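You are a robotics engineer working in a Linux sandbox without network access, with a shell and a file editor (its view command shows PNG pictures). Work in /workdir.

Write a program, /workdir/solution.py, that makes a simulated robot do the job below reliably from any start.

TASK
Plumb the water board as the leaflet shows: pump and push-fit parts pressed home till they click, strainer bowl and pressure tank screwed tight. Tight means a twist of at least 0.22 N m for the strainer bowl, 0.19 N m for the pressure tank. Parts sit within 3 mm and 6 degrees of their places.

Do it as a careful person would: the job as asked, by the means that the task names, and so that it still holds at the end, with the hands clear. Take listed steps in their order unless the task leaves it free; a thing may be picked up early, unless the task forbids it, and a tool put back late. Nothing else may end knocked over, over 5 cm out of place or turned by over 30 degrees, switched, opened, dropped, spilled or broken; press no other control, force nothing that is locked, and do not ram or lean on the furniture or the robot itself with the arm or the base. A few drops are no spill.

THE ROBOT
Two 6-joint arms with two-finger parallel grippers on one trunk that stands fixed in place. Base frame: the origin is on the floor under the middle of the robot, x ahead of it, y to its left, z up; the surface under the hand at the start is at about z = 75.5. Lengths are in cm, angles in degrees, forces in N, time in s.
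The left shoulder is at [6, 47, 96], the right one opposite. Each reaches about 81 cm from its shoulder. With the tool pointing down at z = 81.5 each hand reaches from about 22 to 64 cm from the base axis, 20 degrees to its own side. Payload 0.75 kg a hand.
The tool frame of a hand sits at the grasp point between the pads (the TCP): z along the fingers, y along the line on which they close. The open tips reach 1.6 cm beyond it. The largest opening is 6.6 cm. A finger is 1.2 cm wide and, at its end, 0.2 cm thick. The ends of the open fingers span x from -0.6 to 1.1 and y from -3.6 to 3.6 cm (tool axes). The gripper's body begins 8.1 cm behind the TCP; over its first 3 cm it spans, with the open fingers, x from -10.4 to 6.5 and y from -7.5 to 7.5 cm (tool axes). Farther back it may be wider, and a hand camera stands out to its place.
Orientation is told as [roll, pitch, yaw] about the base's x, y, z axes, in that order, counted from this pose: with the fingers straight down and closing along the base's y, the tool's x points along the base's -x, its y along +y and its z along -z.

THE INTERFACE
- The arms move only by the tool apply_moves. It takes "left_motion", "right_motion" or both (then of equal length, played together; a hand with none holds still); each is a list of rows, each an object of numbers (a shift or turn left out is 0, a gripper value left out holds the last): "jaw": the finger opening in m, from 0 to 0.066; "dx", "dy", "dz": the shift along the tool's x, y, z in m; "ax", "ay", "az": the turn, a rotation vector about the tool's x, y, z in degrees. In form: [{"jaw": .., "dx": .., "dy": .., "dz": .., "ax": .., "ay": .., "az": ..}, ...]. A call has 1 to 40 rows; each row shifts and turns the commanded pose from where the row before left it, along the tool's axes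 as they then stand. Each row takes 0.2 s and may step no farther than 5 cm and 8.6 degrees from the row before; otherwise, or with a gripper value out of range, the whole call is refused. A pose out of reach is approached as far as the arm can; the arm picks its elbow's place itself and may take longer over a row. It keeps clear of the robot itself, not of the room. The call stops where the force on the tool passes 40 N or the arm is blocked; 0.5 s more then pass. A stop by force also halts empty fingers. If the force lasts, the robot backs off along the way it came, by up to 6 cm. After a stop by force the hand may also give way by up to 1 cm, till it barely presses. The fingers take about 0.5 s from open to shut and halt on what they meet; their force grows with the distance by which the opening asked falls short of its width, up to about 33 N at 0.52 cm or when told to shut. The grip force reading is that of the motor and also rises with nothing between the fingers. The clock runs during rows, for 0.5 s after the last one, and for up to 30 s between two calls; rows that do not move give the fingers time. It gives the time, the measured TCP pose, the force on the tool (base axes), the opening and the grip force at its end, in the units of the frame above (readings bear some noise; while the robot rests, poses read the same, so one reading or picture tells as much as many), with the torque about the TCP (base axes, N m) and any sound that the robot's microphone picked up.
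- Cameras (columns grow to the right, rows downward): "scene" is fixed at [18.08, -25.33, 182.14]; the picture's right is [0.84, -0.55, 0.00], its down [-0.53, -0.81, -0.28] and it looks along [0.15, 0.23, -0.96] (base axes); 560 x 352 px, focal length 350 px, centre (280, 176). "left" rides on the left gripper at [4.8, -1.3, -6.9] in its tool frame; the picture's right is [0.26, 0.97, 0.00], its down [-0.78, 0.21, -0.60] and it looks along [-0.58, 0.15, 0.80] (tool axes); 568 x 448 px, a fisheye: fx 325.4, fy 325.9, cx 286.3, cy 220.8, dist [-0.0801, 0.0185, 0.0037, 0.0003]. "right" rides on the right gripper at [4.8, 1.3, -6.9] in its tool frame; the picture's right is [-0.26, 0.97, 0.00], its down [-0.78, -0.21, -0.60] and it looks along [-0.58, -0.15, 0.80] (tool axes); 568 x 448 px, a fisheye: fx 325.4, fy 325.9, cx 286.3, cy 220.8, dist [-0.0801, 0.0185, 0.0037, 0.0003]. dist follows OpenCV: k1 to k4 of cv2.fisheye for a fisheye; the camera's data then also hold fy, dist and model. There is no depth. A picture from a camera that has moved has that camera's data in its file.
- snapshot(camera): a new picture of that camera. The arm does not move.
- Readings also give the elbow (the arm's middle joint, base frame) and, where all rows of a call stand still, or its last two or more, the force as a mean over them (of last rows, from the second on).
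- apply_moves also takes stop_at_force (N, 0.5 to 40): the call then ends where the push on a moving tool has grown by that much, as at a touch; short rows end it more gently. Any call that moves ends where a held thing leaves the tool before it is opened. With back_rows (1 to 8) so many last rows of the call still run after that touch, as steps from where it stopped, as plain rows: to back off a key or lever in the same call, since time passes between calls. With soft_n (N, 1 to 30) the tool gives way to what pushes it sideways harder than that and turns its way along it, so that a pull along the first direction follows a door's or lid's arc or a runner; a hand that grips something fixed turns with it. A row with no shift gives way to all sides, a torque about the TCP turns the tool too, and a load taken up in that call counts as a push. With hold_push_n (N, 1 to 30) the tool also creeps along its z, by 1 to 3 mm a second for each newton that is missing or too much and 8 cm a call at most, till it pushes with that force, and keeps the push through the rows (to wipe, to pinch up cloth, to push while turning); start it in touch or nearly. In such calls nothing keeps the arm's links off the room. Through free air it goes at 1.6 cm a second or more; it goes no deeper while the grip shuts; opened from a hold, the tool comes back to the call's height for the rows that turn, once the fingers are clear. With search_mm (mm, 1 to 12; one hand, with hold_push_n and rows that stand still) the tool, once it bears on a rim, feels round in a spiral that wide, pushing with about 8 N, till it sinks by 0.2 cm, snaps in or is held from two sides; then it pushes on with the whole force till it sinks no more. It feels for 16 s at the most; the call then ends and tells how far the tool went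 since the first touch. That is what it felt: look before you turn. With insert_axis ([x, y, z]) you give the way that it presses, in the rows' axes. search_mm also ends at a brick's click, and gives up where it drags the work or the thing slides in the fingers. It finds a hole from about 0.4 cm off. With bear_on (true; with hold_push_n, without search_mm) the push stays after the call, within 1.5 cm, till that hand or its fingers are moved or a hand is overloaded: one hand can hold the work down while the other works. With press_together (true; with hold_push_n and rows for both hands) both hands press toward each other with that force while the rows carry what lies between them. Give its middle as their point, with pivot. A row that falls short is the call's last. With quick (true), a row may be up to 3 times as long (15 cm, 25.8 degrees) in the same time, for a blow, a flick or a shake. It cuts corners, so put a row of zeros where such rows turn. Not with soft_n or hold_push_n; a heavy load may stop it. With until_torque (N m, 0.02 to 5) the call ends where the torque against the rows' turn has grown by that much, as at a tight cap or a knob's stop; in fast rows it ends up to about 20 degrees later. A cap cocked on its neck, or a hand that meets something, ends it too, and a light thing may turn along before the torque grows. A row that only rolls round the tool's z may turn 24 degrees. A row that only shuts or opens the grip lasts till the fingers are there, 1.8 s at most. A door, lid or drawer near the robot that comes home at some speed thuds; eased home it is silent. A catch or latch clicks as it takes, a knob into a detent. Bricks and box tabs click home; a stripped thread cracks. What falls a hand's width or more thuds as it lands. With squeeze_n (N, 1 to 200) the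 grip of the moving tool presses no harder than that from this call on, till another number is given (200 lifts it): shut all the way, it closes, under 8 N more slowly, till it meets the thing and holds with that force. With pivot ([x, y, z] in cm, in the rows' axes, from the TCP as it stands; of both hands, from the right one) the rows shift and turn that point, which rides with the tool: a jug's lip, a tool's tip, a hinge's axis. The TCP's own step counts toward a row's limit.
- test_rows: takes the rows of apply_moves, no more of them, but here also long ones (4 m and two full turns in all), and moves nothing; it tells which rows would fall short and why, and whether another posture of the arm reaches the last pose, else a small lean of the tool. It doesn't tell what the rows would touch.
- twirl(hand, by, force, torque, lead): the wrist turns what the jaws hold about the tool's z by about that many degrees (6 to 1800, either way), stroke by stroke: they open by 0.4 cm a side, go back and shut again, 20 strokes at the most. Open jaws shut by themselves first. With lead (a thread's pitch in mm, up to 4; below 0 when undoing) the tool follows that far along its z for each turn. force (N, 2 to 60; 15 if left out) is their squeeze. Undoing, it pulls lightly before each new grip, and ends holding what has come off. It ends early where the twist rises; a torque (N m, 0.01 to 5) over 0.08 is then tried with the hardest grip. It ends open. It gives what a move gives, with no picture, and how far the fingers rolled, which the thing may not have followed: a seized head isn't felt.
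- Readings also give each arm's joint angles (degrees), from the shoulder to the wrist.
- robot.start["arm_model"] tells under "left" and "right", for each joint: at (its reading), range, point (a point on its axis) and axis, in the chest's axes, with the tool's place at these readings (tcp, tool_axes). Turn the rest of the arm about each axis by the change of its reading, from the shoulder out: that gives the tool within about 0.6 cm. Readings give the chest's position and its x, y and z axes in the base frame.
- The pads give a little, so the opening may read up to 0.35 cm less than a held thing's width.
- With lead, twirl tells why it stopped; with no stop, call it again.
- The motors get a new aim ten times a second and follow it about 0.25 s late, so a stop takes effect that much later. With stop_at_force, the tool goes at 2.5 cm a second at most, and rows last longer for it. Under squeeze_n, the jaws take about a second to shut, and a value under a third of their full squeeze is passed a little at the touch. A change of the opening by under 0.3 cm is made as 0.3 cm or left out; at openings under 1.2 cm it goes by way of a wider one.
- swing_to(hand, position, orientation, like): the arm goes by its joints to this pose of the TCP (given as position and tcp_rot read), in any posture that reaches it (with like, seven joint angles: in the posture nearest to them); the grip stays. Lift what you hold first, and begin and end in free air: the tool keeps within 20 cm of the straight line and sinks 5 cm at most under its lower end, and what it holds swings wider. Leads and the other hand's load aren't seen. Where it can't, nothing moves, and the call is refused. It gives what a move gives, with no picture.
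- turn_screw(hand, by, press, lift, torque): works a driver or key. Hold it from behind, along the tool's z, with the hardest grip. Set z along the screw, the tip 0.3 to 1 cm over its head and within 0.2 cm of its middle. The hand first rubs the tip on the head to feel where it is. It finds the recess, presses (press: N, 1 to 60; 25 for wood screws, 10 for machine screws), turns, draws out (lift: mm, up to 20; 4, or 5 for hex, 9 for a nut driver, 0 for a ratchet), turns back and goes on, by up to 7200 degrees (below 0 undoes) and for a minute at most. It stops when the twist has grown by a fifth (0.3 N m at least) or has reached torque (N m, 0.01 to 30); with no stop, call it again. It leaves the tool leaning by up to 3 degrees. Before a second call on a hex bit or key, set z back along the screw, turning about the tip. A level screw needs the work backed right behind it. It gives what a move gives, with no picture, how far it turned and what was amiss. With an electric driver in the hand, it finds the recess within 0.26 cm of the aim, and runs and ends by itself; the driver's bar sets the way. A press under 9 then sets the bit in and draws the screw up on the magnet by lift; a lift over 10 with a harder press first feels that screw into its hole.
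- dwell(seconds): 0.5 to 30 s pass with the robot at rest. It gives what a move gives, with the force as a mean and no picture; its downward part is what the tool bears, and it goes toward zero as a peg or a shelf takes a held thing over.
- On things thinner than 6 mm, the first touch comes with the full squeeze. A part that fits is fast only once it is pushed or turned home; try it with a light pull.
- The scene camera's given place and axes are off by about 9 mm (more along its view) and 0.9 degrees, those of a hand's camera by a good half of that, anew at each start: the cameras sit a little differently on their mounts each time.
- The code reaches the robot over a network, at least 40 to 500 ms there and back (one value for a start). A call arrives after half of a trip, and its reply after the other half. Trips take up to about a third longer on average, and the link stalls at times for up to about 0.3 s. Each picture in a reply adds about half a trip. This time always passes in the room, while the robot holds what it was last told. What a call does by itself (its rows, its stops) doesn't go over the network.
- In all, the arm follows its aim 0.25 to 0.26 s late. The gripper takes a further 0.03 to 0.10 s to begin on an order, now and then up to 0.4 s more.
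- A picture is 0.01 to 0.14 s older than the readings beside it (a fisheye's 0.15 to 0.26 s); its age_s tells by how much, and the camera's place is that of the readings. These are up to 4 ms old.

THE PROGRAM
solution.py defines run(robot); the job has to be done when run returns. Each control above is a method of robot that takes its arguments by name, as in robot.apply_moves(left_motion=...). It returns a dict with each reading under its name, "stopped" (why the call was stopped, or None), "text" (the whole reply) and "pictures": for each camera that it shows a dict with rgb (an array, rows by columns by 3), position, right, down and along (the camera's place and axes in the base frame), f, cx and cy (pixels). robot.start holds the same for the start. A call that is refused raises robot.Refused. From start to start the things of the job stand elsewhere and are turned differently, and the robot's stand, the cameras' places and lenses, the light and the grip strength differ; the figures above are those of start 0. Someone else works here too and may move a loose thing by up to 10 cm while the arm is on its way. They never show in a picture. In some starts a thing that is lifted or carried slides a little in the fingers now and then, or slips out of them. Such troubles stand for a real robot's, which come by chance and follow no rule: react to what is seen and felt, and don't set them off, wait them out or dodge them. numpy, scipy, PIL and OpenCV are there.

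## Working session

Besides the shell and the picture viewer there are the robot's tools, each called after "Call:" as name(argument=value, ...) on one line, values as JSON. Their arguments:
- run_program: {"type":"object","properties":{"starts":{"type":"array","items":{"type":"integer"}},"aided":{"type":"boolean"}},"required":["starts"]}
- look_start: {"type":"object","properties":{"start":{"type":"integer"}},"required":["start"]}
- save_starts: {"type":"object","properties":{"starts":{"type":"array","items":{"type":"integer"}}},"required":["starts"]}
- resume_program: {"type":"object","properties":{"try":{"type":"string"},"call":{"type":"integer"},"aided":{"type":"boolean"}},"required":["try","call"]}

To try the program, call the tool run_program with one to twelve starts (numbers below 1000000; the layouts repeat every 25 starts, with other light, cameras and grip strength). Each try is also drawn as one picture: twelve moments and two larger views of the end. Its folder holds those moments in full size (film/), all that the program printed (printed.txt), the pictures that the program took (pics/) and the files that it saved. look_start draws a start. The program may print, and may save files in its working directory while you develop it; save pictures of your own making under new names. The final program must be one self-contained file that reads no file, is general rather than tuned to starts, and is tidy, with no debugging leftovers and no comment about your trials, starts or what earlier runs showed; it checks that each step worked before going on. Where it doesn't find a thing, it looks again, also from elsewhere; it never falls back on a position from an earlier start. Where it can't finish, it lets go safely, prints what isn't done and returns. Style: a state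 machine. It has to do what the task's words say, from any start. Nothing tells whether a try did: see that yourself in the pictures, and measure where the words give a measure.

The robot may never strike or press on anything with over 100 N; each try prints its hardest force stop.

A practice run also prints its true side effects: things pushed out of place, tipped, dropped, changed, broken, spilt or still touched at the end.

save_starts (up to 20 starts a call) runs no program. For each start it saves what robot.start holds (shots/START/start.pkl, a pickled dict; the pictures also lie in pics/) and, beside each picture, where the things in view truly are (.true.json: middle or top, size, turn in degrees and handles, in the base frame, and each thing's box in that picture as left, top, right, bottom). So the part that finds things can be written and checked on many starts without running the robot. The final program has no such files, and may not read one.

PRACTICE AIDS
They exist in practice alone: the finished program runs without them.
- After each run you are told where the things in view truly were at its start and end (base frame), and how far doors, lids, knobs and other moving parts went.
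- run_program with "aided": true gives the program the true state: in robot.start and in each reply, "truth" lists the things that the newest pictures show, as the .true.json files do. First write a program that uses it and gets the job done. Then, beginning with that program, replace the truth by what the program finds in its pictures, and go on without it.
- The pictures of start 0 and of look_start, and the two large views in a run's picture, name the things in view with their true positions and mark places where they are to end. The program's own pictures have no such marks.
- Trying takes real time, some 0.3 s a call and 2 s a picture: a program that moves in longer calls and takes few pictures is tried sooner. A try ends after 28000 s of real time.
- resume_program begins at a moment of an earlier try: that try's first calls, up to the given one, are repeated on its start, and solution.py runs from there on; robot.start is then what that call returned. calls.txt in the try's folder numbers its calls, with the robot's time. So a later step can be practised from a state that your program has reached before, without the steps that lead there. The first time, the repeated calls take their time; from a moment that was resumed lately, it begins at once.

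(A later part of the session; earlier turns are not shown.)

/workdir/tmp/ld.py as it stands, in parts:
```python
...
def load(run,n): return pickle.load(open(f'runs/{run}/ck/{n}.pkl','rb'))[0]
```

```bash
cd /workdir; cat src/62_find.py src/65_plan.py
```

```text
# ---------------------------------------------------------------- finding things

CELL, CORNER, CELLS = 0.6, np.array([18.0, -78.0, TABLE + 0.2]), (120, 260, 16)


def resting_poses(part):
    """The ways in which a part can rest on a level surface, with its middle over the origin."""
    points, tilts = part.shape.edges(part.shape.middle + 1000 * Y)[0] - part.shape.middle, np.arange(-2, 183, 2)
    poses = []
    for spin in np.arange(0, 360 / part.folds, 90) if part.folds else [0]:
        turns = turn(Y, tilts) @ turn(Z, spin)
        heights = -carry(turns, points)[..., 2].min(1)
        for k in range(1, len(tilts) - 1):
            stable = heights[k] <= heights[max(k - 5, 0):k + 6].min()
            if stable and (spin == 0 or 0 < tilts[k] < 180) and not (part.two_ended and tilts[k] > 170):
                poses.append((heights[k], shift(0, 0, heights[k]) @ turns[k] @ shift(-part.shape.middle)))
    lowest = min(height for height, _ in poses)
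    return [rest for k, (height, rest) in enumerate(poses) if k == 0 or height < 1.5 * lowest]


def swatches(body, count=40):
    """Points spread just under a body's upper surface, and their colours."""
    spots = np.c_[grid(*2 * [np.linspace(-1, 1, 41) * body.shape.reach]), np.zeros(41 * 41)]
    found = []
    for way in [Z] + [unit(Z + side) for side in (X, Y, -X, -Y)]:
        eye = body.middle + 100 * way
        rays = unit(carry(frame(way, X + Y, body.middle), spots) - eye)
        depth, colour, _, index = cast([body], eye, rays)
        found.append(np.c_[eye + rays[index == 0] * (depth[index == 0, None] + 0.3), colour[index == 0]])
    found = np.vstack(found)
    return np.hsplit(found[np.random.default_rng(0).choice(len(found), count)], 2)


def alike(tones, wanted, paler=1.0, richer=1.0):
    """How much each tone is like the wanted one, or a paler or richer shade of it, from 0 to 1."""
    hues, hue = tones[..., 1:], wanted[..., 1:]
    miss = hues - hue * np.clip(dot(hues, hue) / (dot(hue, hue) + 1e-6), paler, richer)[..., None]
    spread = 0.14 + 0.15 * norm(hue - tone(WOOD)[1:])
    return np.exp(-0.5 * (dot(miss, miss) / spread ** 2 + ((tones[..., 0] - wanted[..., 0]) / 0.45) ** 2))


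class Survey:
    """A set of views, searched for things that aren't among the known bodies."""

    def __init__(self, views, known):
        self.views, self.known, self.volumes = views, known, {}

    def evidence(self):
        """For each view: its tones, how unexplained they are, the cells that it sees and their pixels."""
        centres, evidence = CORNER + CELL * np.indices(CELLS).reshape(3, -1).T, []
        for view in self.views:
            columns, rows = view.size // 3
            pixels = grid(np.arange(rows), np.arange(columns))[:, ::-1] * 3 + 1
            rays = view.rays(pixels)
            depth, colour, trust, index = cast([*self.known, *view.hand], view.position, rays)
            tones = tone(cv2.resize(view.rgb[:3 * rows, :3 * columns], (columns, rows), interpolation=cv2.INTER_AREA))
            tones, level = tones.reshape(-1, 3), (view.on_level(pixels, TABLE) - CORNER) / CELL
            wood = (index < 0) & ((level > 0) & (level < CELLS))[:, :2].all(1) & (norm(tones - tone(WOOD)) < 0.7)
            if wood.sum() > 100:
                tones = tones - np.median(tones[wood], 0) + tone(WOOD)
            at = view.project(centres)
            cells = np.flatnonzero(view.shows(at))
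            at = (at[cells] // 3).astype(np.int32) @ np.array([1, columns], np.int32)
            free = norm(centres[cells] - view.position) < depth[at] + 0.5
            evidence.append((tones, 1 - alike(tones, tone(colour)), cells[free].astype(np.int32), at[free]))
        return evidence

    def volume(self, colour):
        """For each cell, how well the views agree that something new of this colour stands out there."""
        if colour not in self.volumes:
            total, count = np.zeros(np.prod(CELLS), np.float32), np.full(np.prod(CELLS), 0.5, np.float32)
            for tones, new, cells, at in self.evidence:
                total[cells] += (alike(tones, tone(colour), 0.7, 1.5) * new)[at]
                count[cells] += 1
            agreed = (total / count).reshape(CELLS)
            self.volumes[colour] = (agreed - cv2.blur(agreed, (25, 25))).ravel()
        return self.volumes[colour]

    def guesses(self, part, count):
        """The poses at rest at which the part's colours agree best with the views."""
        places = np.indices(CELLS[:2]).reshape(2, -1).T
        places = places[(np.abs(CORNER[:2] + CELL * places - self.known[0].position[:2] - (7, 0)) < (27, 60)).all(1)]
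        spots = np.c_[CORNER[:2] + CELL * places, np.full(len(places), TABLE + 0.5)]
        levels = np.full(len(places), TABLE)
        for body in self.known:
            if body.name in ('board', 'rack', 'holder'):
                levels[body.distance(spots, 1.0) < 0] = body.position[2]
        strides = np.array([CELLS[1] * CELLS[2], CELLS[2], 1])
        starts = places @ strides[:2] + np.round((levels - TABLE) / CELL).astype(int)
        chosen = []
        for rest in resting_poses(part):
            points, colours = swatches(Body('guess', part.shape, rest))
            low = points[:, 2] < 7
            volumes = [self.volume(tuple(colour)) for colour in colours[low]]
            weights = np.minimum(norm(tone(colours[low]) - tone(WOOD)), 1) ** 2
            found, yaws = [], np.arange(0, 360, 15) if part.folds or abs(rest[2, 2]) < 0.99 else [0]
            for yaw in yaws:
                jumps = np.maximum(np.round((carry(turn(Z, yaw), points[low]) - 0.2 * Z) / CELL), (-99, -99, 0)).astype(int)
                scores = np.average([volume.take(starts + jump, mode='clip')
                                     for volume, jump in zip(volumes, jumps @ strides)], 0, weights)
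                for _ in range(3 if len(yaws) > 1 else 20):
                    best = scores.argmax()
                    found.append((scores[best], shift(*spots[best, :2], levels[best]) @ turn(Z, yaw) @ rest))
                    scores[norm(spots - spots[best]) < 2] = -1
            chosen += [item for item in sorted(found, key=lambda item: -item[0])[:24] if self.is_free(part, item[1])]
        best = max([score for score, _ in chosen], default=0)
        judged = [self.glance(part, guess, score / best) for score, guess in chosen if score > 0.25 * best]
        chosen = []
        for _, guess in sorted(judged, key=lambda item: -item[0]):
            if len(chosen) < count and all(unlikeness(part, guess, other) > 0.3 * part.shape.reach for other in chosen):
                chosen.append(guess)
        return chosen

    def is_free(self, part, guess):
        marks = carry(guess, part.shape.marks)
        return all(np.mean(body.distance(marks, 0.0) < -0.4) < 0.1 for body in self.known)

    def glance(self, part, guess, colours):
        """A quick rating of a guess by its edges, and the guess shifted to where they agree best."""
        part.pose = guess
        poses = translations(grid(steps(0.6, 0.2), steps(0.6, 0.2), [0])) @ guess
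        scores = sum((best_pose(view, part, [], poses, 2.5, 50) for view in self.showing(part)[:3]), np.zeros(len(poses)))
        return scores.max() / 3 + 0.2 * colours, poses[scores.argmax()]

    def showing(self, body):
        """The views that show the body past the fingers, the nearest first."""
        marks, shown = carry(body.pose, body.shape.marks[:12]), []
        for view in sorted(self.views, key=lambda view: norm(view.position - body.middle)):
            inside = view.shows(view.project(marks))
            if len(shown) < 8 and inside.mean() > 0.3:
                clear = cast(view.hand, view.position, unit(marks - view.position))[0] > norm(marks - view.position)
                shown += [view] * bool((inside & clear).mean() > 0.4)
        return shown

    def nearest(self, body, count):
        """The views that show most of the body's edges."""
        return sorted(self.showing(body), key=lambda view: -Outline(view, body, self.known).weights.sum())[:count]

    def check(self, body, guess, doubt):
        """Fits the body from the guess on; tells the share of its edges that were found."""
        body.pose = guess
        views = [copy.copy(view) for view in self.nearest(body, 4)]
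        fit = Fit(views, [body], {body: doubt} | dict.fromkeys(views, CAMERA), self.known, spreads=(8, 4, 2.5, 1.5))
        share, count = fit.support()
        return share * count / (count + 5), body.pose

    def find_stand(self, stand, around):
        """Searches the neighbourhood of a pose for one of the big things that stay on the table."""
        stand.pose = around
        poses = np.concatenate([translations(grid(steps(12, 0.8), steps(12, 0.8), [0])) @ around @ turn(Z, yaw)
                                for yaw in steps(20, 4)])
        scores, found = sum(best_pose(view, stand, self.known, poses, 6, 100) for view in self.nearest(stand, 3)), []
        for _ in range(3):
            guess = poses[np.argmax(scores)]
            scores = scores * (norm(poses[:, :3, 3] - guess[:3, 3]) > 2)
            found.append(self.check(stand, guess, stiffness((0.05, 0.05, 4), (1, 1, 0.05))))
        share, stand.pose = max(found, key=lambda item: item[0])
        return share

    def find_part(self, part):
        """Tries the part wherever its colours show; tells the share of its edges at the best place."""
        found = [(*self.check(part, guess, stiffness((5, 5, 12), (0.8, 0.8, 0.3))), guess) for guess in self.guesses(part, 4)]
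        share, leaning, guess = max(found, key=lambda item: item[0], default=(0, None, None))
        if leaning is not None:
            upright = swing(carry(leaning, part.shape.middle), leaning[:3, :3] @ guess[2, :3], Z) @ leaning
            part.leans = self.check(part, upright, stiffness((0.2, 0.2, 12), (0.8, 0.8, 0.3)))[0] < share - 0.06
        if part.leans or leaning is None:
            part.pose = leaning
        return share


def unlikeness(part, a, b):
    """How far the part's ends lie apart between two poses, apart from turns that don't show."""
    ends = part.shape.middle + part.shape.reach * np.array([Z, -Z, X * (part.folds == 1), Y * (part.folds == 1)])
    gap = norm(carry(a, ends) - carry(b, ends)).max()
    return max(gap, part.shape.reach * norm(np.cross(a[:3, 1], b[:3, 1]))) if part.folds == 2 else gap


def homes(part, rack, holder):
    """The poses in which the two stands keep a part."""
    colour = part.name.split()[0]
    places = {'ring': (rack, -4.5, 0.5, 0.8, 0), 'bowl': (rack, -11.5, 4, 0, 0), 'tank': (holder, 4, -4, -1, 0),
              'long link': (holder, -6, 0, -1.7, 0), 'short link': (holder, 3.25, 4.5, -1.7, 90),
              f'{colour} riser': (rack, 3.5, {'blue': -5.2, 'red': 5.2}.get(colour, 0), -1.8, 0),
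              f'{colour} valve': (rack, 11.5, {'red': -5.2, 'green': 5.2}.get(colour, 0), 0, 0)}
    if part.name not in places:
        return []
    stand, x, y, z, yaw = places[part.name]
    return [stand.pose @ shift(x, y, z) @ turn(Z, yaw)]
# ---------------------------------------------------------------- choosing grips and viewpoints

APPROACH, HOVER = 6.5, 3.0               # free way before a grip, and over a seat's mouth
SIGHT = unit((-0.3, 0, 0.95))            # a line of sight that the fingers leave free, in the tool frame
LOOKS = np.array([turn(Z, h) @ turn(Y, -tilt) @ pose(FINGERS_DOWN) @ turn(Z, roll)
                  for tilt in (0, 15, 30, 45, 58) for h in (range(-90, 91, 18) if tilt else [0])
                  for roll in (0, 45, -45, 90, -90, 180)])
MEETING = np.array([36.0, 0.0, 100.0])
TUMBLES = np.array([pose(r, MEETING) for r in Rotation.random(600, random_state=0).as_matrix()])


def awkwardness(joints):
    """A cost for postures near a joint's limit or with a twisted wrist; infinite out of reach."""
    slack = Arm.slack(joints)
    cost = 10 / np.maximum(slack, 1) + np.abs(joints[..., 3]) / 90 + np.abs(joints[..., 5]) / 200
    return np.where(slack > 1.5, cost, np.inf)


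def tightness(gaps):
    """A cost for passing close by something; infinite for touching it."""
    return np.where(gaps > 0.03, 1.5 / (np.maximum(gaps, 0) + 0.25), np.inf)


def strokes(costs):
    """How many spins in a row can be reached when turning clockwise from each spin."""
    reachable, counts = np.isfinite(costs), np.zeros(costs.shape)
    going = reachable.copy()
    for k in range(1, len(SPINS)):
        going &= np.roll(reachable, k, -1)
        counts += going
    return counts


class Planner:
    """Finds ways to hold and to see things that are in reach and keep clear."""

    def __init__(self, rig, board):
        self.rig, self.board = rig, board

    def efforts(self, arm, tools, widths, moves, skip):
        """The cost of working at each tool pose, with the hand also passing through the moves from it."""
        joints = arm.solve(tools)
        costs, gaps = awkwardness(joints), np.full(len(tools), 3.0)
        stages = [joints] + [arm.solve(moved) for moved in moves]
        for stage in stages[1:]:
            costs[(arm.slack(stage) < -1) | (np.abs(stage - joints).max(-1) > 50)] = np.inf
        for stage in stages:
            for width in np.unique(widths):
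                chosen = np.flatnonzero(np.isfinite(costs) & (widths == width) & (gaps > 0))
                if len(chosen):
                    gaps[chosen] = np.minimum(gaps[chosen], self.rig.gaps(arm.balls(stage[chosen], width), skip))
        return costs + tightness(gaps)

    def pick_costs(self, arm, part):
        grips = part.grips
        costs, valid = grips.costs.copy(), np.isfinite(grips.costs)
        tools = part.pose @ grips.poses[valid]
        moves = [tools @ shift(0, 0, -APPROACH / 2), tools @ shift(0, 0, -APPROACH), shift(0, 0, HOVER + 1) @ tools]
        costs[valid] += self.efforts(arm, tools, grips.openings[valid], moves, [part]) + angle(tools[:, :3, 2], -Z) / 60
        return costs

    def fixing_costs(self, arm, part, grips, widths):
        """The cost of fixing the part with each grip, at each of the spins that its seat allows."""
        spins = np.arange(part.folds) * 360 / part.folds if part.folds else SPINS
        seats = self.board.pose @ part.seat @ turn(Z, spins)
        tools = (seats @ grips[:, None]).reshape(-1, 4, 4)
        moves = [tools @ shift(0, 0, -APPROACH / 2), shift(0, 0, part.depth + HOVER) @ tools]
        widths = np.minimum(np.repeat(widths, len(seats)) + 0.8, OPEN)
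        costs = self.efforts(arm, tools, widths, moves, [part]).reshape(len(grips), len(seats))
        if part.joint == 'screw':
            counts = strokes(costs)
            costs = np.where(counts >= 3, costs + 30 / (counts + 1), np.inf)
        return costs + (angle(grips[:, :3, 2], -Z)[:, None] / 35) ** 2, seats

    def seat_costs(self, arm, part):
        """The cost of fixing the part, for all its grips."""
        grips, stride = part.grips, 1 if part.folds else len(SPINS)
        costs = grips.costs[::stride] + grips.loose[::stride]
        valid = np.isfinite(costs)
        costs[valid] += self.fixing_costs(arm, part, grips.poses[::stride][valid], grips.widths[::stride][valid])[0].min(1)
        return np.repeat(costs, stride)

    def seat_for(self, arm):
        """The best way for the load to sit as it is held now, or None."""
        part = arm.load
        costs, seats = self.fixing_costs(arm, part, arm.grip[None], [arm.width])
        return seats[costs.argmin()] if np.isfinite(costs.min()) and np.isfinite(part.grips.nearest(arm.grip)) else None

    def pick_for(self, part):
        """The arm and the grip to pick the part up with, minding what has to follow."""
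        picks = {arm: self.pick_costs(arm, part) for arm in self.rig.arms}
        seats = {arm: self.seat_costs(arm, part) for arm in self.rig.arms}
        options = []
        for arm, costs in picks.items():
            options.append(((costs + seats[arm]).min(), arm, (costs + seats[arm]).argmin()))
        for relay in (False, True):
            if min(option[0] for option in options) > 20 + 15 * relay:
                for arm, costs in picks.items():
                    for index in cheapest(costs, 10):
                        passing = self.passing(arm, part, part.grips.poses[index], part.grips.widths[index], seats, relay)
                        options.append((costs[index] + passing[0], arm, index))
        cost, arm, index = min(options, key=lambda option: option[0])
        if not np.isfinite(cost):
            raise Trouble(f'no grip on the {part.name} is in reach')
        return arm, index

    def passing(self, giver, part, grip, width, seats, relay):
        """Cost, taker's grip and the part's pose of the best handover. A relay is handed back afterwards."""
        taker, grips = self.rig.other(giver), part.grips
        costs = seats[taker] + 8
        if relay:
            costs = np.full(len(costs), np.inf)
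            for index in cheapest(seats[giver], 3):
                costs = np.minimum(costs, grips.costs + grips.beside(grips.poses[index], grips.widths[index])
                                   + seats[giver][index] + 16)
        costs = costs + grips.beside(grip, width, np.isfinite(costs))
        giving, options = awkwardness(giver.solve(TUMBLES @ grip)), [(np.inf, None, None)]
        places, giving = TUMBLES[np.isfinite(giving)], giving[np.isfinite(giving)]
        for index in cheapest(costs, 25):
            tools = places @ grips.poses[index]
            taking = awkwardness(taker.solve(tools)) + awkwardness(taker.solve(tools @ shift(0, 0, -APPROACH)))
            options.append((costs[index] + (giving + taking).min(), index, places[(giving + taking).argmin()]))
        return min(options, key=lambda option: option[0])

    def viewpoint(self, arm, target, distances, merit, skip=()):
        """A posture whose camera has a free view of the target. merit gives a cost for lines of sight."""
        other = self.rig.other(arm)
        looks = turn(Z, heading(target - arm.shoulder)) @ LOOKS
        tools = np.concatenate([shift(target) @ looks @ shift(-arm.mount[:3, 3] - d * SIGHT) for d in distances])
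        joints = arm.solve(tools)
        sights = target - carry(tools, arm.mount[:3, 3])
        costs = awkwardness(joints) + np.abs(joints - arm.joints).max(1) / 150 + merit(sights)
        for chosen in np.array_split(cheapest(costs, 240), 6):
            if len(chosen):
                lines = target - unit(sights[chosen])[:, None] * np.linspace(3, norm(sights[chosen]) - 3, 10).T[..., None]
                lines = np.concatenate([lines, np.zeros(lines.shape[:2] + (1,))], -1)
                free = np.minimum(self.rig.gaps(lines, skip), ball_gaps(lines, other.balls(other.joints, other.width)))
                room = self.rig.clearance(arm, joints[chosen], OPEN)
                total = costs[chosen] + tightness(free) + tightness(room - 2.2) / 2
                if np.isfinite(total.min()):
                    return joints[chosen[total.argmin()]]
        raise Trouble(f'no free view for the {arm.side} camera')


def cheapest(costs, count):
    """Indices of the lowest finite costs."""
    order = np.argsort(costs)[:count]
    return order[np.isfinite(costs[order])]
```

```bash
cd /workdir; cat src/70_job.py; cat dev/exp3.py; cat dev/wrap.py dev/S.py dev/ed.py dev/build.py dev/tru.py; cat tmp/f.py tmp/ld.py tmp/p1.py
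```

```text
# ---------------------------------------------------------------- the job

# Where each camera looks in the survey: x, y to its own side, tilt, heading and roll.
SURVEY = [(44, 2, 10, 0, 0), (31, 14, 0, 0, -30), (44, 22, 30, 45, 70), (29, 33, 0, 0, 0), (29, 52, 0, 0, 30),
          (49, 42, 0, 0, 0), (66, 33, 15, 0, 0), (64, 12, 30, -25, -45), (57, -2, 32, 5, 10)]


class Lost(Trouble):
    """The part isn't where it was believed to be."""


class Job:
    """The state machine. Each state is a method that returns the next one."""

    def __init__(self, robot):
        self.rig = Rig(robot)
        self.eyes = Eyes(self.rig)
        self.board = self.eyes.board
        self.planner = Planner(self.rig, self.board)
        self.parts = make_parts()
        self.part = self.arm = self.seat = None

    # -- finding everything

    def look_round(self):
        views = []
        for arm in (self.rig.right, self.rig.left):
            views.append(self.eyes.view(arm))
            for x, y, tilt, swing, roll in SURVEY:
                target = np.array([x, -arm.sign * y, RACK_TOP])
                look = (turn(Z, heading(target - arm.shoulder) + arm.sign * swing) @ turn(Y, -tilt)
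                        @ pose(FINGERS_DOWN) @ turn(Z, arm.sign * roll))
                self.rig.travel(arm, arm.solve(shift(target) @ look @ shift(-arm.mount[:3, 3] - 30 * SIGHT)), OPEN)
                views.append(self.eyes.view(arm))
            self.rig.park(arm)
        return views

    def survey(self):
        self.rig.bodies = [Body('unseen', Shape([box((22, 95), (-75, 75), (TABLE, 88.5), WOOD)]), np.eye(4))]
        views = self.look_round()
        self.rig.bodies = known = []
        self.eyes.orient(views)
        known += [self.board, Body('wall', wall_shape(), self.board.pose)]
        rack, holder = Body('rack', rack_shape()), Body('holder', holder_shape())
        survey = Survey(views, known)
        for stand, x, y, z in ((rack, 0, 32, RACK_TOP), (holder, 11, -34, RACK_TOP),
                               (Body('leaflet', leaflet_shape()), 24, 0, TABLE)):
            survey.find_stand(stand, shift(*(self.board.position[:2] + (x, y)), z))
            known.append(stand)
        for part in self.parts:
            if any(survey.check(part, home, stiffness((0.3, 0.3, 10), 0.3))[0] > part.faint for home in homes(part, rack, holder)):
                known.append(part)
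        for sure in (0.25, 0):
            survey = Survey(views, known)
            for part in sorted(self.parts, key=lambda part: -part.shape.reach):
                if part not in known and survey.find_part(part) > part.faint + sure:
                    known.append(part)
        for part in self.parts:
            if part not in known:
                part.pose = None
                known.append(part)
        return self.choose

    def choose(self):
        self.part = next((part for part in self.parts if not part.fitted), None)
        return self.part and self.pick

    # -- getting hold of a part

    def take(self, arm, index):
        """Closes the hand on the part with one of its grips, looking twice on the way."""
        part, rig, giver = self.part, self.rig, self.rig.other(arm)
        grip, width, opening = part.grips.poses[index], part.grips.widths[index], part.grips.openings[index]
        rig.travel(arm, arm.solve(part.pose @ grip @ shift(0, 0, -APPROACH)), opening)
        for reach in (1.4, 0.5):
            view = self.eyes.view(arm)
            if giver.load:
                options = translations(grid(*3 * [steps(reach / 2, reach / 6)])) @ part.pose
                share = self.eyes.spot(part, [view], options, tied(part, shift(part.middle), 2, reach / 3))
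                giver.grip = inverse(part.pose) @ giver.tool
            else:
                share = self.eyes.spot_standing(part, view, reach)
            if share < part.faint:
                raise Lost(f'the {part.name} is not in its place')
            if reach > 1:
                rig.line(arm, part.pose @ grip @ shift(0, 0, -3.2), 0.15)
        axis = arm.tool[:3, 2]
        rig.settle(arm, part.pose @ grip @ shift(0, 0, -2.6), axis=axis, within=0.15)
        if not rig.creep(arm, part.pose @ grip, PAD, axis, 0.9):
            raise Lost(f'the fingers met something at the {part.name}')
        rig.settle(arm, part.pose @ grip, axis=axis, within=0.1, tries=3)
        handle, miss = part.grips.handles[index], offset(grip @ shift(PAD), inverse(part.pose) @ arm.tool @ shift(PAD))
        rig.grip(arm, *part.pinch)
        trace('gripped', miss=miss, width=arm.width, wanted=width)
        if not width - 0.7 < arm.width < width + 0.4:
            raise Lost(f'the fingers missed the {part.name}')
        closing, square = grip[:3, 1], np.cross(grip[:3, 1], handle.axis)
        miss -= np.r_[square * (miss[:3] @ square), closing * (miss[3:] @ closing)]
        giver.load, arm.load, arm.handle, arm.grip = None, part, handle, nudged(grip @ shift(PAD), miss) @ shift(-PAD)
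        self.arm = arm

    def let_go(self, arm):
        """Opens the fingers a little and draws the hand back."""
        arm.load = None
        self.rig.grip(arm, min(max(arm.handle.diameter, arm.width) + 0.9, OPEN))
        self.rig.line(arm, arm.tool @ shift(0, 0, -APPROACH / 2), 0.12)

    def pick(self):
        if self.part.pose is None:
            raise Lost(f'the {self.part.name} has not been seen')
        arm, index = self.planner.pick_for(self.part)
        self.take(arm, index)
        self.rig.line(arm, shift(0, 0, HOVER + 1) @ arm.tool, 0.08)
        return self.inspect

    def inspect(self):
        """Looks how the part lies in the hand, and decides which hand is to fix it."""
        arm = self.arm
        view = self.eyes.view(arm)
        self.eyes.spot_held(arm, [view], arm.tool, 0.6)
        self.seat = self.planner.seat_for(arm)
        return self.hand_over if self.seat is None else self.align

    def hand_over(self):
        giver, taker, part = self.arm, self.rig.other(self.arm), self.part
        seats = {arm: self.planner.seat_costs(arm, part) for arm in self.rig.arms}
        cost, index, place = min((self.planner.passing(giver, part, giver.grip, giver.handle.diameter, seats, relay)
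                                  for relay in (False, True)), key=lambda option: option[0])
        if index is None:
            raise Trouble(f'the {part.name} cannot be handed over')
        self.rig.travel(giver, giver.solve(place @ giver.grip))
        self.eyes.spot_held(giver, [self.eyes.view(giver)], giver.tool, 0.6)
        self.take(taker, index)
        self.let_go(giver)
        self.rig.line(giver, giver.tool @ shift(0, 0, -APPROACH / 2))
        return self.inspect

    # -- fixing it

    def height(self):
        """How far the part is above its seat."""
        return self.part.position[2] - self.seat[2, 3]

    def over(self, height):
        """The tool's pose with the part so far above its seat."""
        return shift(0, 0, height) @ self.seat @ self.arm.grip

    def measure(self, reach, both=True):
        """Finds the held part's pose against the board."""
        arm, other = self.arm, self.rig.other(self.arm)
        views = [self.eyes.view(arm)] + ([self.eyes.view(other)] if both else [])
        anchored = [self.eyes.anchor(view) for view in views]
        hand = views[0].pose @ inverse(arm.mount)
        arm.grip = arm.grip @ inverse(arm.bias)
        share = self.eyes.spot_held(arm, [view for view, good in zip(views, anchored) if good or view is views[0]], hand, reach)
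        arm.bias = inverse(hand) @ arm.tool
        arm.grip = arm.grip @ arm.bias
        arm.follow()
        return share

    def align(self):
        arm, other, part, rig = self.arm, self.rig.other(self.arm), self.part, self.rig
        rig.travel(arm, arm.solve(self.over(part.depth + HOVER)))
        mouth = self.seat[:3, 3] + (part.depth + 0.5) * Z
        closing = self.over(0)[:3, 1]
        rig.travel(other, self.planner.viewpoint(
            other, mouth, (14, 18, 23, 29, 36),
            lambda sights: norm(sights) / 6 - 4 * (unit(sights) @ closing) ** 2 + 4 * unit(sights)[:, 2] ** 2, [part]), OPEN)
        arm.bias = np.eye(4)
        for height, reach in ((1.2, 0.8), (0.5, 0.3)):
            self.measure(reach)
            rig.line(arm, self.over(part.depth + height), 0.08)
            rig.settle(arm, self.over(part.depth + height), carry(inverse(arm.grip), (0, 0, 0)))
        return self.enter
from wrap import *
import wrap as W
class J(Job):
    def show(self,tag):
        arm,part,rig=self.arm,self.part,self.rig
        trace(tag,h=self.height(),xy=part.position[:2]-self.seat[:2,3],tilt=offset(self.seat,part.pose)[:3],F=arm.force,w=arm.width,s=rig.heard); rig.heard=''
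    def enter(self):
        arm,part,rig=self.arm,self.part,self.rig; tip=carry(inverse(arm.grip),(0,0,0))
        self.show('start')
        offs=[(0,0)]
        if part.name=='green riser': offs=[(0,0),(.15,0),(-.15,0),(0,.15),(0,-.15),(.3,0),(-.3,0),(0,.3),(0,-.3),(.45,0),(-.45,0),(0,.45),(0,-.45),(0,0)]
        for i,o in enumerate(offs):
            O=shift(*o,0)
            if i: rig.line(arm,self.over(part.depth+.5),.08)
            rig.settle(arm,O@self.over(part.depth+.35),tip); self.show(f'over {o}')
            ok=rig.creep(arm,O@self.over(max(part.depth-.8,.1)),tip,-Z,.3); self.show(f'crept {ok}')
        if not ok:
            self.measure(.3); self.show('measured')
            rig.line(arm,self.over(part.depth+.5),.08); rig.settle(arm,self.over(part.depth+.35),tip)
            ok=rig.creep(arm,self.over(max(part.depth-.8,.1)),tip,-Z,.3); self.show(f'crept {ok}')
        try:
          if ok:
            ok=rig.creep(arm,self.over(0.1),tip,-Z,.4); self.show(f'crept {ok}')
            if part.joint=='push':
              for F in (8,12,16,20,24,27,30,33,36):
                rig.bear(arm,self.over(max(self.height()-.1,0)),F,tip); h=rig.heard; self.show(f'F{F}')
                if h: break
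              rig.bear(arm,arm.tool,0,tip); self.show('relaxed')
        except Trouble as e: trace(str(e)[:80],rig.heard)
        self.let_go(arm)
        v=self.eyes.view(arm); self.eyes.anchor(v); self.eyes.spot(part,[v],part.pose[None],stiffness(3,.3)); self.show('final'); trace(truth_of(self,part.name.split()[0]))
        part.fitted=True
        return self.choose
def run(robot):
    job,state=begin(robot,J); state=getattr(job,state)
    for p in job.parts: p.fitted=p.name in('bowl','tank','stop','blue riser','blue valve')
    while state:
        W.enter(job,state)
        try: state=state()
        except Trouble as e:
            trace('TROUBLE',str(e)); job.part.fitted=True
            if job.arm and job.arm.load: break
            state=job.choose
"""dev wrapper: logging, pictures, checkpoints"""
import S
from S import *
from tru import poses_from
class Rec:
    def __init__(s,robot,n=0):
        s._r=robot; s.start=robot.start; s.Refused=robot.Refused; s.n=n; s.last=robot.start; s.truth=None; s.f=open('moves.txt','w')
    def __getattr__(s,name):
        def f(**kw):
            r=getattr(s._r,name)(**kw); s.n+=1
            if name!='snapshot': s.last=r
            if r.get('truth'): s.truth=r['truth']
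            if name=='apply_moves':
                h='left' if 'left_motion' in kw else 'right'
                s.f.write(f"{s.n} {h} {len(kw.get(h+'_motion',[]))} t{r['time']} {r[h+'_position']} F{r[h+'_contact_force']} T{r[h+'_ft_torque']} w{r[h+'_width']} g{r[h+'_gripper_force']} {r['stopped']} "+str({k:v for k,v in r.items() if not k.startswith(('left_','right_','chest')) and k not in('text','time','pictures','stopped','truth')})+'\n'); s.f.flush()
            return r
        return f
LOG=[None]; JOB=[None]; NP=[0]
def fmt(v):
    if isinstance(v,(float,np.floating)): return f'{v:.2f}'
    if isinstance(v,np.ndarray): return '['+' '.join(f'{x:.2f}' for x in v.ravel())+']'
    return str(v)
def trace(*words,**k):
    job=JOB[0]; fit=k.pop('fit',None)
    if fit is not None:
        sh,c=fit.support(); k=dict(share=sh,n=int(c),**k); NP[0]+=1; k['pic']=NP[0]
        if words[0]=='spot' and job.rig.robot.truth: k['err']=versus(job,fit.things[0])
        vs=list(dict.fromkeys(o.view for o in fit.outlines))
        if vs: os.makedirs('fits',exist_ok=True); cv2.imwrite(f'fits/{NP[0]:03d}.jpg',tile([draw(v,fit.outlines,1.5,text=f'{NP[0]} {v.arm.side} {words[0]} {fit.support(view=v)[0]:.2f}') for v in vs],len(vs))[...,::-1].copy())
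    LOG[0].write(f'{job.rig.robot.n:4d} '+' '.join(map(fmt,words))+' '+' '.join(f'{a}={fmt(b)}' for a,b in k.items())+'\n'); LOG[0].flush()
S.trace=trace
def dump(job,state):
    r=job.rig.robot; job.rig.robot=None
    keep=[(p,p.__dict__.pop('grips',None)) for p in job.parts]
    os.makedirs('ck',exist_ok=True); pickle.dump((job,state),open(f'ck/{r.n}.pkl','wb'))
    job.rig.robot=r
    for p,g in keep:
        if g is not None: p.grips=g
def begin(robot,cls,ck=None):
    LOG[0]=open('log.txt','w')
    if ck is None: job=cls(Rec(robot)); state='survey'
    else:
        run,n=ck; job,state=pickle.load(open(f'/workdir/runs/{run}/ck/{n}.pkl','rb')); job.__class__=cls; job.rig.robot=Rec(robot,n)
        for p,q in zip(job.parts,make_parts()):
            for a,v in q.__dict__.items():
                if a not in('pose','fitted','attempts'): setattr(p,a,v)
        job.board.shape=board_shape()
    JOB[0]=job
    return job,state
def enter(job,state):
    dump(job,state.__name__); trace('==',state.__name__,job.part and job.part.name,t=float(job.rig.robot.last['time']),cpu=time.process_time())
def truth_of(job,name):
    return [(t['centre'],t['tilt'],t['yaw']) for t in job.rig.robot.truth or [] if name in t['name']]
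def versus(job,part):
    out=[]
    for t in job.rig.robot.truth or []:
        if part.name.split()[-1] in t['name']:
            c=carry(part.pose,{'pump':(0,.45,0)}.get(part.name,(-.75*('valve' in part.name),0,0))+t['size'][2]/2*Z)
            out.append((norm(c-t['centre']),fmt(c-t['centre'])+f" tilt {angle(part.pose[:3,2],Z):.1f}/{t['tilt']}"))
    return min(out)[1] if out else '-'
import os; os.environ['OPENBLAS_NUM_THREADS']='1'
import glob as _g
for _f in sorted(_g.glob('/workdir/src/*.py')): exec(compile(open(_f).read(),_f,'exec'))
import pickle,json,time,sys
from geo import save,tile,start,truth,calls
np.set_printoptions(precision=2,suppress=True,linewidth=200)
def draw(view,outlines,s=1,crop=None,flip=True,text=None):
    im=cv2.resize(view.rgb,None,fx=s,fy=s,interpolation=cv2.INTER_CUBIC)
    for o in outlines:
        if o.view is not view: continue
        f=getattr(o,'found',np.ones(len(o)))
        for p,k in zip(view.project(o.points()),f):
            cv2.circle(im,tuple(int(v) for v in ((p+.5)*s-.5)*16),16 if s>1.5 else 8,(0,255,0) if k>.5 else (255,0,255),-1,cv2.LINE_AA,4)
    if crop is not None:
        c,r=crop; c=np.clip(c,r,view.size-r); im=im[int((c[1]-r)*s):int((c[1]+r)*s),int((c[0]-r)*s):int((c[0]+r)*s)]
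    if flip and view.dist is not None: im=im[::-1,::-1].copy()
    if text is not None: cv2.putText(im,str(text),(4,18),0,.55,(255,255,0),2)
    return im
def render(view,bodies,step=1):
    u,v=np.meshgrid(np.arange(0,view.size[0],step),np.arange(0,view.size[1],step))
    d,c,t,i=cast(bodies+view.hand,view.position,view.rays(np.stack([u,v],-1).reshape(-1,2).astype(float)))
    return c.reshape(u.shape+(3,)).astype(np.uint8)
def sub(path,old,new,count=1):
    p='/workdir/src/'+path if not path.startswith('/') else path
    s=open(p).read()
    assert old in s,(path,old)
    assert count!=1 or s.count(old)==1,(path,s.count(old),old)
    open(p,'w').write(s.replace(old,new))
def between(path,first,last,new):
    """replace from the start of first up to (not including) last"""
    p='/workdir/src/'+path if not path.startswith('/') else path
    s=open(p).read(); i=s.index(first); j=s.index(last,i+1) if last else len(s)
    open(p,'w').write(s[:i]+new+s[j:])
import glob,sys,os
def text(): return '\n\n'.join(open(f).read().rstrip('\n')+'\n' for f in sorted(glob.glob('/workdir/src/*.py')))
if __name__=='__main__': open(sys.argv[1] if len(sys.argv)>1 else '/workdir/solution.py','w').write(text())
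from S import *
def poses_from(T):
    """name -> list of candidate poses"""
    out={}; ris=[]
    for t in T:
        n=t['name']; c=np.array(t['centre']); yw=t['yaw']; h=t['size'][2]/2
        up=lambda dy=90:shift(c)@turn(Z,yw+dy)@shift(0,0,-h)
        def any_(dy=90):
            if t['tilt']<3: return [up(dy)]
            return [shift(c)@turn(Z,yw+a)@turn(Y,t['tilt'])@shift(0,0,-h) for a in(90,0,180,270)]
        if n=='parts board': out['rack' if t['size'][1]>20 else 'holder']=[shift(c[0],c[1],76.2)@turn(Z,yw+90)]
        elif 'pump' in n: out['pump']=[up()@shift(0,-.45,0)]
        elif 'link' in n: k=n.split()[0]; out[k+' link']=any_(90 if k=='long' else 0)
        elif 'valve' in n: out[n.split('-')[0]+' valve']=[up()@shift(.75,0,0)]
        elif 'riser' in n: ris.append(up())
        elif n=='leaflet': out[n]=[shift(c[0],c[1],74)@turn(Z,yw+90)@shift(-9.65,0,0)]
        else: out[n.split()[-1]]=any_()
    if 'rack' in out:
        for p in ris:
            y=carry(inverse(out['rack'][0]),p[:3,3])[1]
            if abs(y)<7: out[('blue','green','red')[int(round(y/5.2))+1]+' riser']=[p]
    return out
import sys,cv2,numpy as np
sys.path.insert(0,'dev'); from geo import tile
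run=sys.argv[1]; sc=float(sys.argv[3]) if len(sys.argv)>3 else .6
ims=[]
for n in eval(sys.argv[2]):
    im=cv2.imread(f'runs/{run}/fits/{n:03d}.jpg')
    ims+=[cv2.resize(x,None,fx=sc,fy=sc,interpolation=cv2.INTER_AREA) for x in np.hsplit(im,im.shape[1]//852)]
cv2.imwrite('tmp/a.png',tile(ims,int(sys.argv[4]) if len(sys.argv)>4 else 3))
import sys; sys.path.insert(0,'dev')
from wrap import *
import types; m=types.ModuleType('exp'); sys.modules['exp']=m
class J(Job): pass
m.J=J
def load(run,n): return pickle.load(open(f'runs/{run}/ck/{n}.pkl','rb'))[0]
import sys; sys.path.insert(0,'dev')
from S import *
def scene(s):
    rig,e,V,T=pickle.load(open(f'tmp/sv{s}.pkl','rb')); b=e.board; F=pickle.load(open(f'tmp/fd{s}.pkl','rb'))
    for p in PARTS: p.pose=F.get(p.name)
    rig.bodies=[b,Body('wall',wall_shape(),b.pose),Body('rack',rack_shape(),F['rack']),Body('holder',holder_shape(),F['holder']),Body('leaflet',leaflet_shape(),F['leaflet'])]+PARTS
    return rig,e,Planner(rig,b)
PARTS=make_parts()
if __name__=='__main__':
  t=time.process_time()
  for p in PARTS: p.grips
  print('grips %.1f'%(time.process_time()-t))
  for s in eval(sys.argv[1]):
    rig,e,pl=scene(s); out=[]; t=time.process_time()
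    for p in PARTS:
        try:
            arm,i=pl.pick_for(p); g=p.grips.poses[i]; c=pl.pick_costs(arm,p)[i]; sc=pl.seat_costs(arm,p)[i]
            o=f'{p.name[:7]}:{arm.side[0]} {c:.0f}'
            if np.isfinite(sc) and sc<25: o+=f'+{sc:.0f}/{angle(g[:3,2],-Z):.0f}'
            else:
                seats={a:pl.seat_costs(a,p) for a in rig.arms}
                h=pl.passing(arm,p,g,p.grips.widths[i],seats,False)
                o+=f'+{sc:.0f} H{h[0]:.0f}'+(f'/{angle(p.grips.poses[h[1]][:3,2],-Z):.0f}' if h[1] is not None else '')
            out.append(o)
        except Trouble as x: out.append(f'{p.name} FAIL')
        p.pose=e.board.pose@p.seat
    print(s,e.board.position[:2].round(),'t%.0f'%(time.process_time()-t),' | '.join(out))
```

View /workdir/start0/pics/000_scene.png

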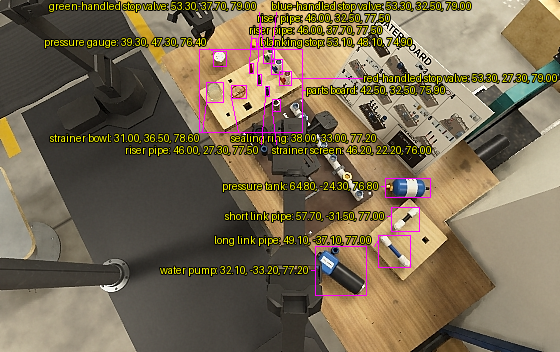

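```bash
cd /workdir; ls runs | tail -20; cat runs/024_start0/log.txt | grep -v "^ *[0-9]* \(settle\|creep\)" | head -120; python3 - <<'E'
import json
for t in json.load(open('shots/0/pics/000_scene.true.json')) if isinstance(json.load(open('shots/0/pics/000_scene.true.json')),list) else json.load(open('shots/0/pics/000_scene.true.json')).values(): print(str(t)[:300])
E
```

```text
013_start0
014_start0
015_start0
015_start3
016_start0
017_start0
018_start0
019_start0
020_start0
021_start0
022_start0
022_start3
023_start0
023_start3
024_start0
025_start0
026_start0
027_start0
028_start0
029_start0
   0 == survey None t=0.00 cpu=0.35
  42 == choose None t=46.10 cpu=23.81
  42 == pick pump t=46.10 cpu=23.81
  44 spot share=0.66 n=166 step=[-0.22 0.07 0.22 0.02 0.08 0.02] pic=1
  46 spot share=0.58 n=136 step=[-0.10 -0.02 -0.11 0.03 -0.05 0.08] pic=2
  51 gripped miss=[-0.02 -0.02 -0.05] width=4.89 wanted=4.88
  52 == inspect pump t=84.70 cpu=24.50
  53 spot share=0.62 n=81 step=[-0.36 -0.30 -0.07 0.09 -0.25 0.07] pic=3
  53 == align pump t=84.70 cpu=24.59
  57 anchor share=0.80 n=103 step=[0.08 -0.19 0.09 -0.05 -0.13 -0.04] pic=4
  57 anchor share=0.62 n=264 step=[-0.01 -0.30 0.11 -0.07 0.32 -0.13] pic=5
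  57 spot share=0.62 n=119 step=[-0.01 0.14 0.11 0.00 0.10 -0.07] pic=6
  63 anchor share=0.76 n=117 step=[0.08 -0.47 -0.06 -0.16 -0.08 -0.06] pic=7
  63 anchor share=0.57 n=207 step=[0.03 -0.34 0.15 -0.05 0.32 -0.16] pic=8
  63 spot share=0.53 n=157 step=[-0.04 -0.75 -0.22 0.06 -0.00 0.00] pic=9
  69 == enter pump t=102.00 cpu=25.70
  69 start h=1.26 xy=[0.01 0.04] tilt=[-0.15 -0.06 -0.23] F=[2.70 2.10 -2.10] w=4.89 s=
  69 over (0, 0) h=1.26 xy=[0.01 0.04] tilt=[-0.15 -0.06 -0.23] F=[2.70 2.10 -2.10] w=4.89 s=
  77 crept False h=0.64 xy=[0.12 0.36] tilt=[0.70 -0.35 -0.69] F=[1.50 2.90 11.70] w=4.89 s=
  79 anchor share=0.75 n=125 step=[-0.01 -0.24 0.13 -0.05 -0.12 -0.03] pic=10
  79 anchor share=0.54 n=185 step=[-0.05 -0.32 0.17 -0.07 0.28 -0.13] pic=11
  79 spot share=0.56 n=174 step=[0.62 0.44 0.15 -0.04 0.02 0.03] pic=12
  79 measured h=0.69 xy=[0.14 0.50] tilt=[1.18 0.38 -0.34] F=[1.50 2.90 11.70] w=4.89 s=
  90 crept False h=0.39 xy=[0.06 -0.12] tilt=[0.10 0.09 -0.06] F=[2.30 1.60 17.40] w=4.86 s=
  93 anchor share=0.78 n=242 step=[0.14 -0.15 0.17 -0.01 -0.15 -0.09] pic=13
  93 spot share=0.70 n=133 step=[0.31 0.01 0.44 -0.04 0.10 -0.22] pic=14
  93 final h=0.17 xy=[0.02 -0.02] tilt=[0.41 0.11 0.38] F=[-0.40 -1.80 -7.90] w=5.76 s=
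  93 [([38.5, -3.3, 78.8], 0, -90.0)] 
  93 == choose pump t=126.70 cpu=26.58
  93 == pick screen t=126.70 cpu=26.59
  95 spot share=0.96 n=75 step=[-0.00 -0.05 0.00 0.10 -0.12 0.07] pic=15
  97 spot share=0.96 n=76 step=[0.00 -0.08 0.03 -0.01 0.01 0.03] pic=16
 105 gripped miss=[0.08 -0.00 0.03] width=2.28 wanted=2.30
 106 == inspect screen t=146.90 cpu=27.31
 107 spot share=0.62 n=12 step=[-0.69 -0.06 0.67 0.19 0.01 0.39] pic=17
 107 == align screen t=146.90 cpu=27.39
 112 anchor share=0.68 n=29 step=[-0.25 -0.15 -0.10 -0.08 -0.06 0.00] pic=18
 112 anchor share=0.65 n=210 step=[0.19 -0.13 0.01 -0.01 -0.10 -0.11] pic=19
 112 spot share=0.63 n=24 step=[-0.18 -0.60 0.98 0.18 -0.03 -0.13] pic=20
 120 anchor share=0.67 n=26 step=[-0.05 -0.08 -0.12 -0.12 -0.05 -0.03] pic=21
 120 anchor share=0.66 n=213 step=[0.10 -0.17 0.05 -0.04 -0.10 -0.07] pic=22
 120 spot share=0.72 n=27 step=[-0.00 -0.28 0.04 0.03 0.00 -0.00] pic=23
 123 == enter screen t=168.50 cpu=28.24
 123 start h=1.35 xy=[-0.01 0.02] tilt=[-0.08 0.26 -0.03] F=[1.60 -1.40 2.20] w=2.28 s=
 123 over (0, 0) h=1.35 xy=[-0.01 0.02] tilt=[-0.08 0.26 -0.03] F=[1.60 -1.40 2.20] w=2.28 s=
 127 crept True h=0.22 xy=[-0.08 -0.01] tilt=[0.23 0.05 0.07] F=[-9.00 9.60 5.00] w=2.28 s=
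 127 crept True h=0.22 xy=[-0.08 -0.01] tilt=[0.23 0.05 0.07] F=[-9.00 9.60 5.00] w=2.28 s=
 130 anchor share=0.81 n=179 step=[0.01 0.06 -0.07 -0.01 -0.11 0.04] pic=24
 130 spot share=0.99 n=72 step=[-0.78 0.49 -0.01 0.00 -0.05 -0.04] pic=25
 130 final h=0.17 xy=[-0.07 -0.06] tilt=[-0.55 0.54 0.06] F=[-0.60 -1.20 -8.30] w=3.18 s=
 130 [([36.0, 16.0, 80.2], 0, -99.0)] 
 130 == choose screen t=176.20 cpu=28.49
 130 == pick ring t=176.20 cpu=28.49
 132 spot share=1.00 n=77 step=[-0.02 -0.00 1.59 0.04 0.10 0.12] pic=26
 134 spot share=0.99 n=76 step=[-0.05 0.04 -0.29 0.01 0.03 0.05] pic=27
 141 TROUBLE the fingers met something at the ring 
 141 == choose ring t=187.60 cpu=28.94
 141 == pick short link t=187.60 cpu=28.95
 143 spot share=0.79 n=80 step=[-0.01 0.13 -0.29 -0.14 0.01 0.06] pic=28
 145 spot share=0.77 n=87 step=[-0.05 0.05 0.10 0.00 0.03 0.07] pic=29
 151 gripped miss=[-0.04 0.03 0.00] width=1.05 wanted=1.16
 152 == inspect short link t=206.20 cpu=30.25
 153 spot share=0.71 n=42 step=[-3.14 -0.69 0.13 -0.01 -0.25 0.03] pic=30
 153 == align short link t=206.20 cpu=30.33
 157 anchor share=0.88 n=81 step=[0.14 -0.32 -0.01 -0.07 -0.07 0.02] pic=31
 157 anchor share=0.64 n=227 step=[-0.28 0.16 0.11 -0.06 0.61 -0.45] pic=32
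 157 spot share=0.62 n=92 step=[-0.38 0.15 -0.20 0.02 -0.03 -0.04] pic=33
 162 anchor share=0.88 n=67 step=[-0.11 -0.17 -0.09 -0.06 0.10 0.04] pic=34
 162 anchor share=0.68 n=192 step=[-0.24 -0.01 0.08 0.07 0.58 -0.38] pic=35
 162 spot share=0.66 n=96 step=[0.07 0.30 -0.13 -0.03 -0.01 -0.01] pic=36
 164 == enter short link t=221.70 cpu=31.53
 164 start h=1.98 xy=[-0.01 0.04] tilt=[-0.10 0.00 0.14] F=[18.30 20.30 -2.20] w=1.05 s=
 164 over (0, 0) h=1.98 xy=[-0.01 0.04] tilt=[-0.10 0.00 0.14] F=[18.30 20.30 -2.20] w=1.05 s=
 169 crept True h=0.90 xy=[-0.06 0.03] tilt=[0.50 -0.49 0.00] F=[15.80 19.10 -2.10] w=1.05 s=
 174 crept True h=0.24 xy=[0.04 0.18] tilt=[0.32 -0.21 -0.03] F=[7.30 10.40 13.50] w=1.05 s=
 175 F8 h=0.24 xy=[-0.06 0.05] tilt=[0.00 0.03 0.07] F=[-8.60 -7.70 10.10] w=1.05 s=
 176 F12 h=0.22 xy=[-0.05 0.05] tilt=[0.00 0.03 0.06] F=[6.70 8.60 19.00] w=1.05 s=
 177 F16 h=0.20 xy=[-0.05 0.04] tilt=[0.09 0.15 0.14] F=[6.70 10.40 22.70] w=1.05 s=
 178 F20 h=0.11 xy=[-0.03 0.08] tilt=[0.09 0.03 0.11] F=[5.20 7.30 24.00] w=1.05 s=snap
 179 relaxed h=0.15 xy=[-0.04 0.11] tilt=[0.12 -0.07 0.08] F=[8.00 9.30 0.00] w=1.05 s=
 182 anchor share=0.80 n=59 step=[-0.07 -0.09 -0.03 -0.00 0.05 0.03] pic=37
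 182 spot share=0.96 n=96 step=[-1.01 0.11 0.36 0.03 -0.11 0.00] pic=38
 182 final h=0.15 xy=[-0.01 -0.01] tilt=[-0.89 0.05 0.44] F=[12.90 13.40 -3.30] w=2.04 s=
 182 [([46.8, 1.0, 80.5], 0, -90.0)] 
 182 == choose short link t=243.30 cpu=31.83
 182 == pick long link t=243.30 cpu=31.83
 184 spot share=0.94 n=101 step=[0.00 0.03 0.25 -0.09 -0.01 0.10] pic=39
 186 spot share=0.91 n=104 step=[0.14 0.07 0.01 0.03 0.04 -0.06] pic=40
 193 gripped miss=[0.03 -0.05 -0.12] width=1.05 wanted=1.16
 194 == inspect long link t=261.80 cpu=33.13
 195 spot share=0.56 n=31 step=[0.86 0.64 -0.29 -0.00 -0.14 0.11] pic=41
 195 == align long link t=261.80 cpu=33.22
 199 anchor share=0.82 n=75 step=[0.09 0.09 0.00 0.01 -0.10 0.03] pic=42
 199 anchor share=0.62 n=222 step=[-0.25 0.18 0.10 0.31 0.51 -0.38] pic=43
 199 spot share=0.69 n=99 step=[-0.46 2.27 -0.08 -0.16 -0.03 -0.05] pic=44
 203 anchor share=0.88 n=66 step=[0.04 0.08 -0.08 0.03 -0.04 -0.03] pic=45
 203 anchor share=0.64 n=228 step=[-0.22 0.14 0.11 0.29 0.52 -0.36] pic=46
 203 spot share=0.74 n=101 step=[0.37 -0.10 0.03 0.00 0.02 0.03] pic=47
 209 == enter long link t=280.10 cpu=34.20
 209 start h=2.01 xy=[-0.13 -0.23] tilt=[-0.52 0.33 -0.12] F=[-8.80 -17.40 -1.60] w=1.05 s=
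 214 over (0, 0) h=1.89 xy=[-0.02 -0.03] tilt=[-0.03 0.13 0.01] F=[4.40 7.50 2.60] w=1.05 s=
 222 crept False h=1.65 xy=[0.11 0.09] tilt=[0.55 -0.31 -0.02] F=[3.30 2.90 18.80] w=1.05 s=
 224 anchor share=0.82 n=61 step=[0.03 0.12 -0.15 -0.01 -0.05 0.07] pic=48
 224 anchor share=0.67 n=215 step=[-0.29 0.28 0.07 0.29 0.50 -0.35] pic=49
 224 spot share=0.77 n=102 step=[-0.11 -0.01 0.04 -0.01 -0.02 0.02] pic=50
 224 measured h=1.77 xy=[0.09 0.24] tilt=[0.38 -0.28 -0.05] F=[3.30 2.90 18.80] w=1.05 s=
 233 crept False h=1.91 xy=[0.19 0.27] tilt=[0.96 -0.42 -0.25] F=[-9.80 -19.00 9.00] w=1.05 s=
 236 anchor share=0.62 n=74 step=[-0.03 0.06 0.08 -0.02 -0.11 0.04] pic=51
 236 spot share=0.68 n=75 step=[3.92 0.38 0.41 -0.21 0.10 -1.22] pic=52
 236 final h=0.69 xy=[-0.03 0.37] tilt=[4.88 -0.03 0.15] F=[10.30 19.70 -2.70] w=2.04 s=
 236 [([34.0, 5.5, 80.6], 0, -90.0)] 
 236 == choose long link t=307.40 cpu=34.96
 236 == pick gauge t=307.40 cpu=34.96
 238 spot share=0.66 n=56 step=[0.07 0.09 0.08 -0.51 0.06 -0.30] pic=53
 240 spot share=0.80 n=65 step=[-0.03 -0.23 -0.39 0.16 0.04 0.18] pic=54
 245 gripped miss=[0.07 0.00 0.01] width=4.02 wanted=4.20
 246 == inspect gauge t=324.50 cpu=35.46
 247 spot share=0.70 n=49 step=[-0.74 -2.29 -2.35 0.22 0.44 0.38] pic=55
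 247 == align gauge t=324.50 cpu=35.54
 252 anchor share=0.65 n=97 step=[0.59 0.21 0.04 0.58 0.26 0.05] pic=56
0.0
[{'name': 'sealing ring', 'centre': [38.0, 33.0, 77.2], 'size': [5.0, 5.0, 0.4], 'yaw': -90.0, 'tilt': 0, 'foot_top_z': [77.0, 77.4], 'box': [231, 85, 246, 98]}, {'name': 'strainer screen', 'centre': [46.2, 22.2, 76.0], 'size': [2.4, 2.4, 4.0], 'yaw': -139.0, 'tilt': 0, 'foot_top_z': [74.0, 78.0], '
```

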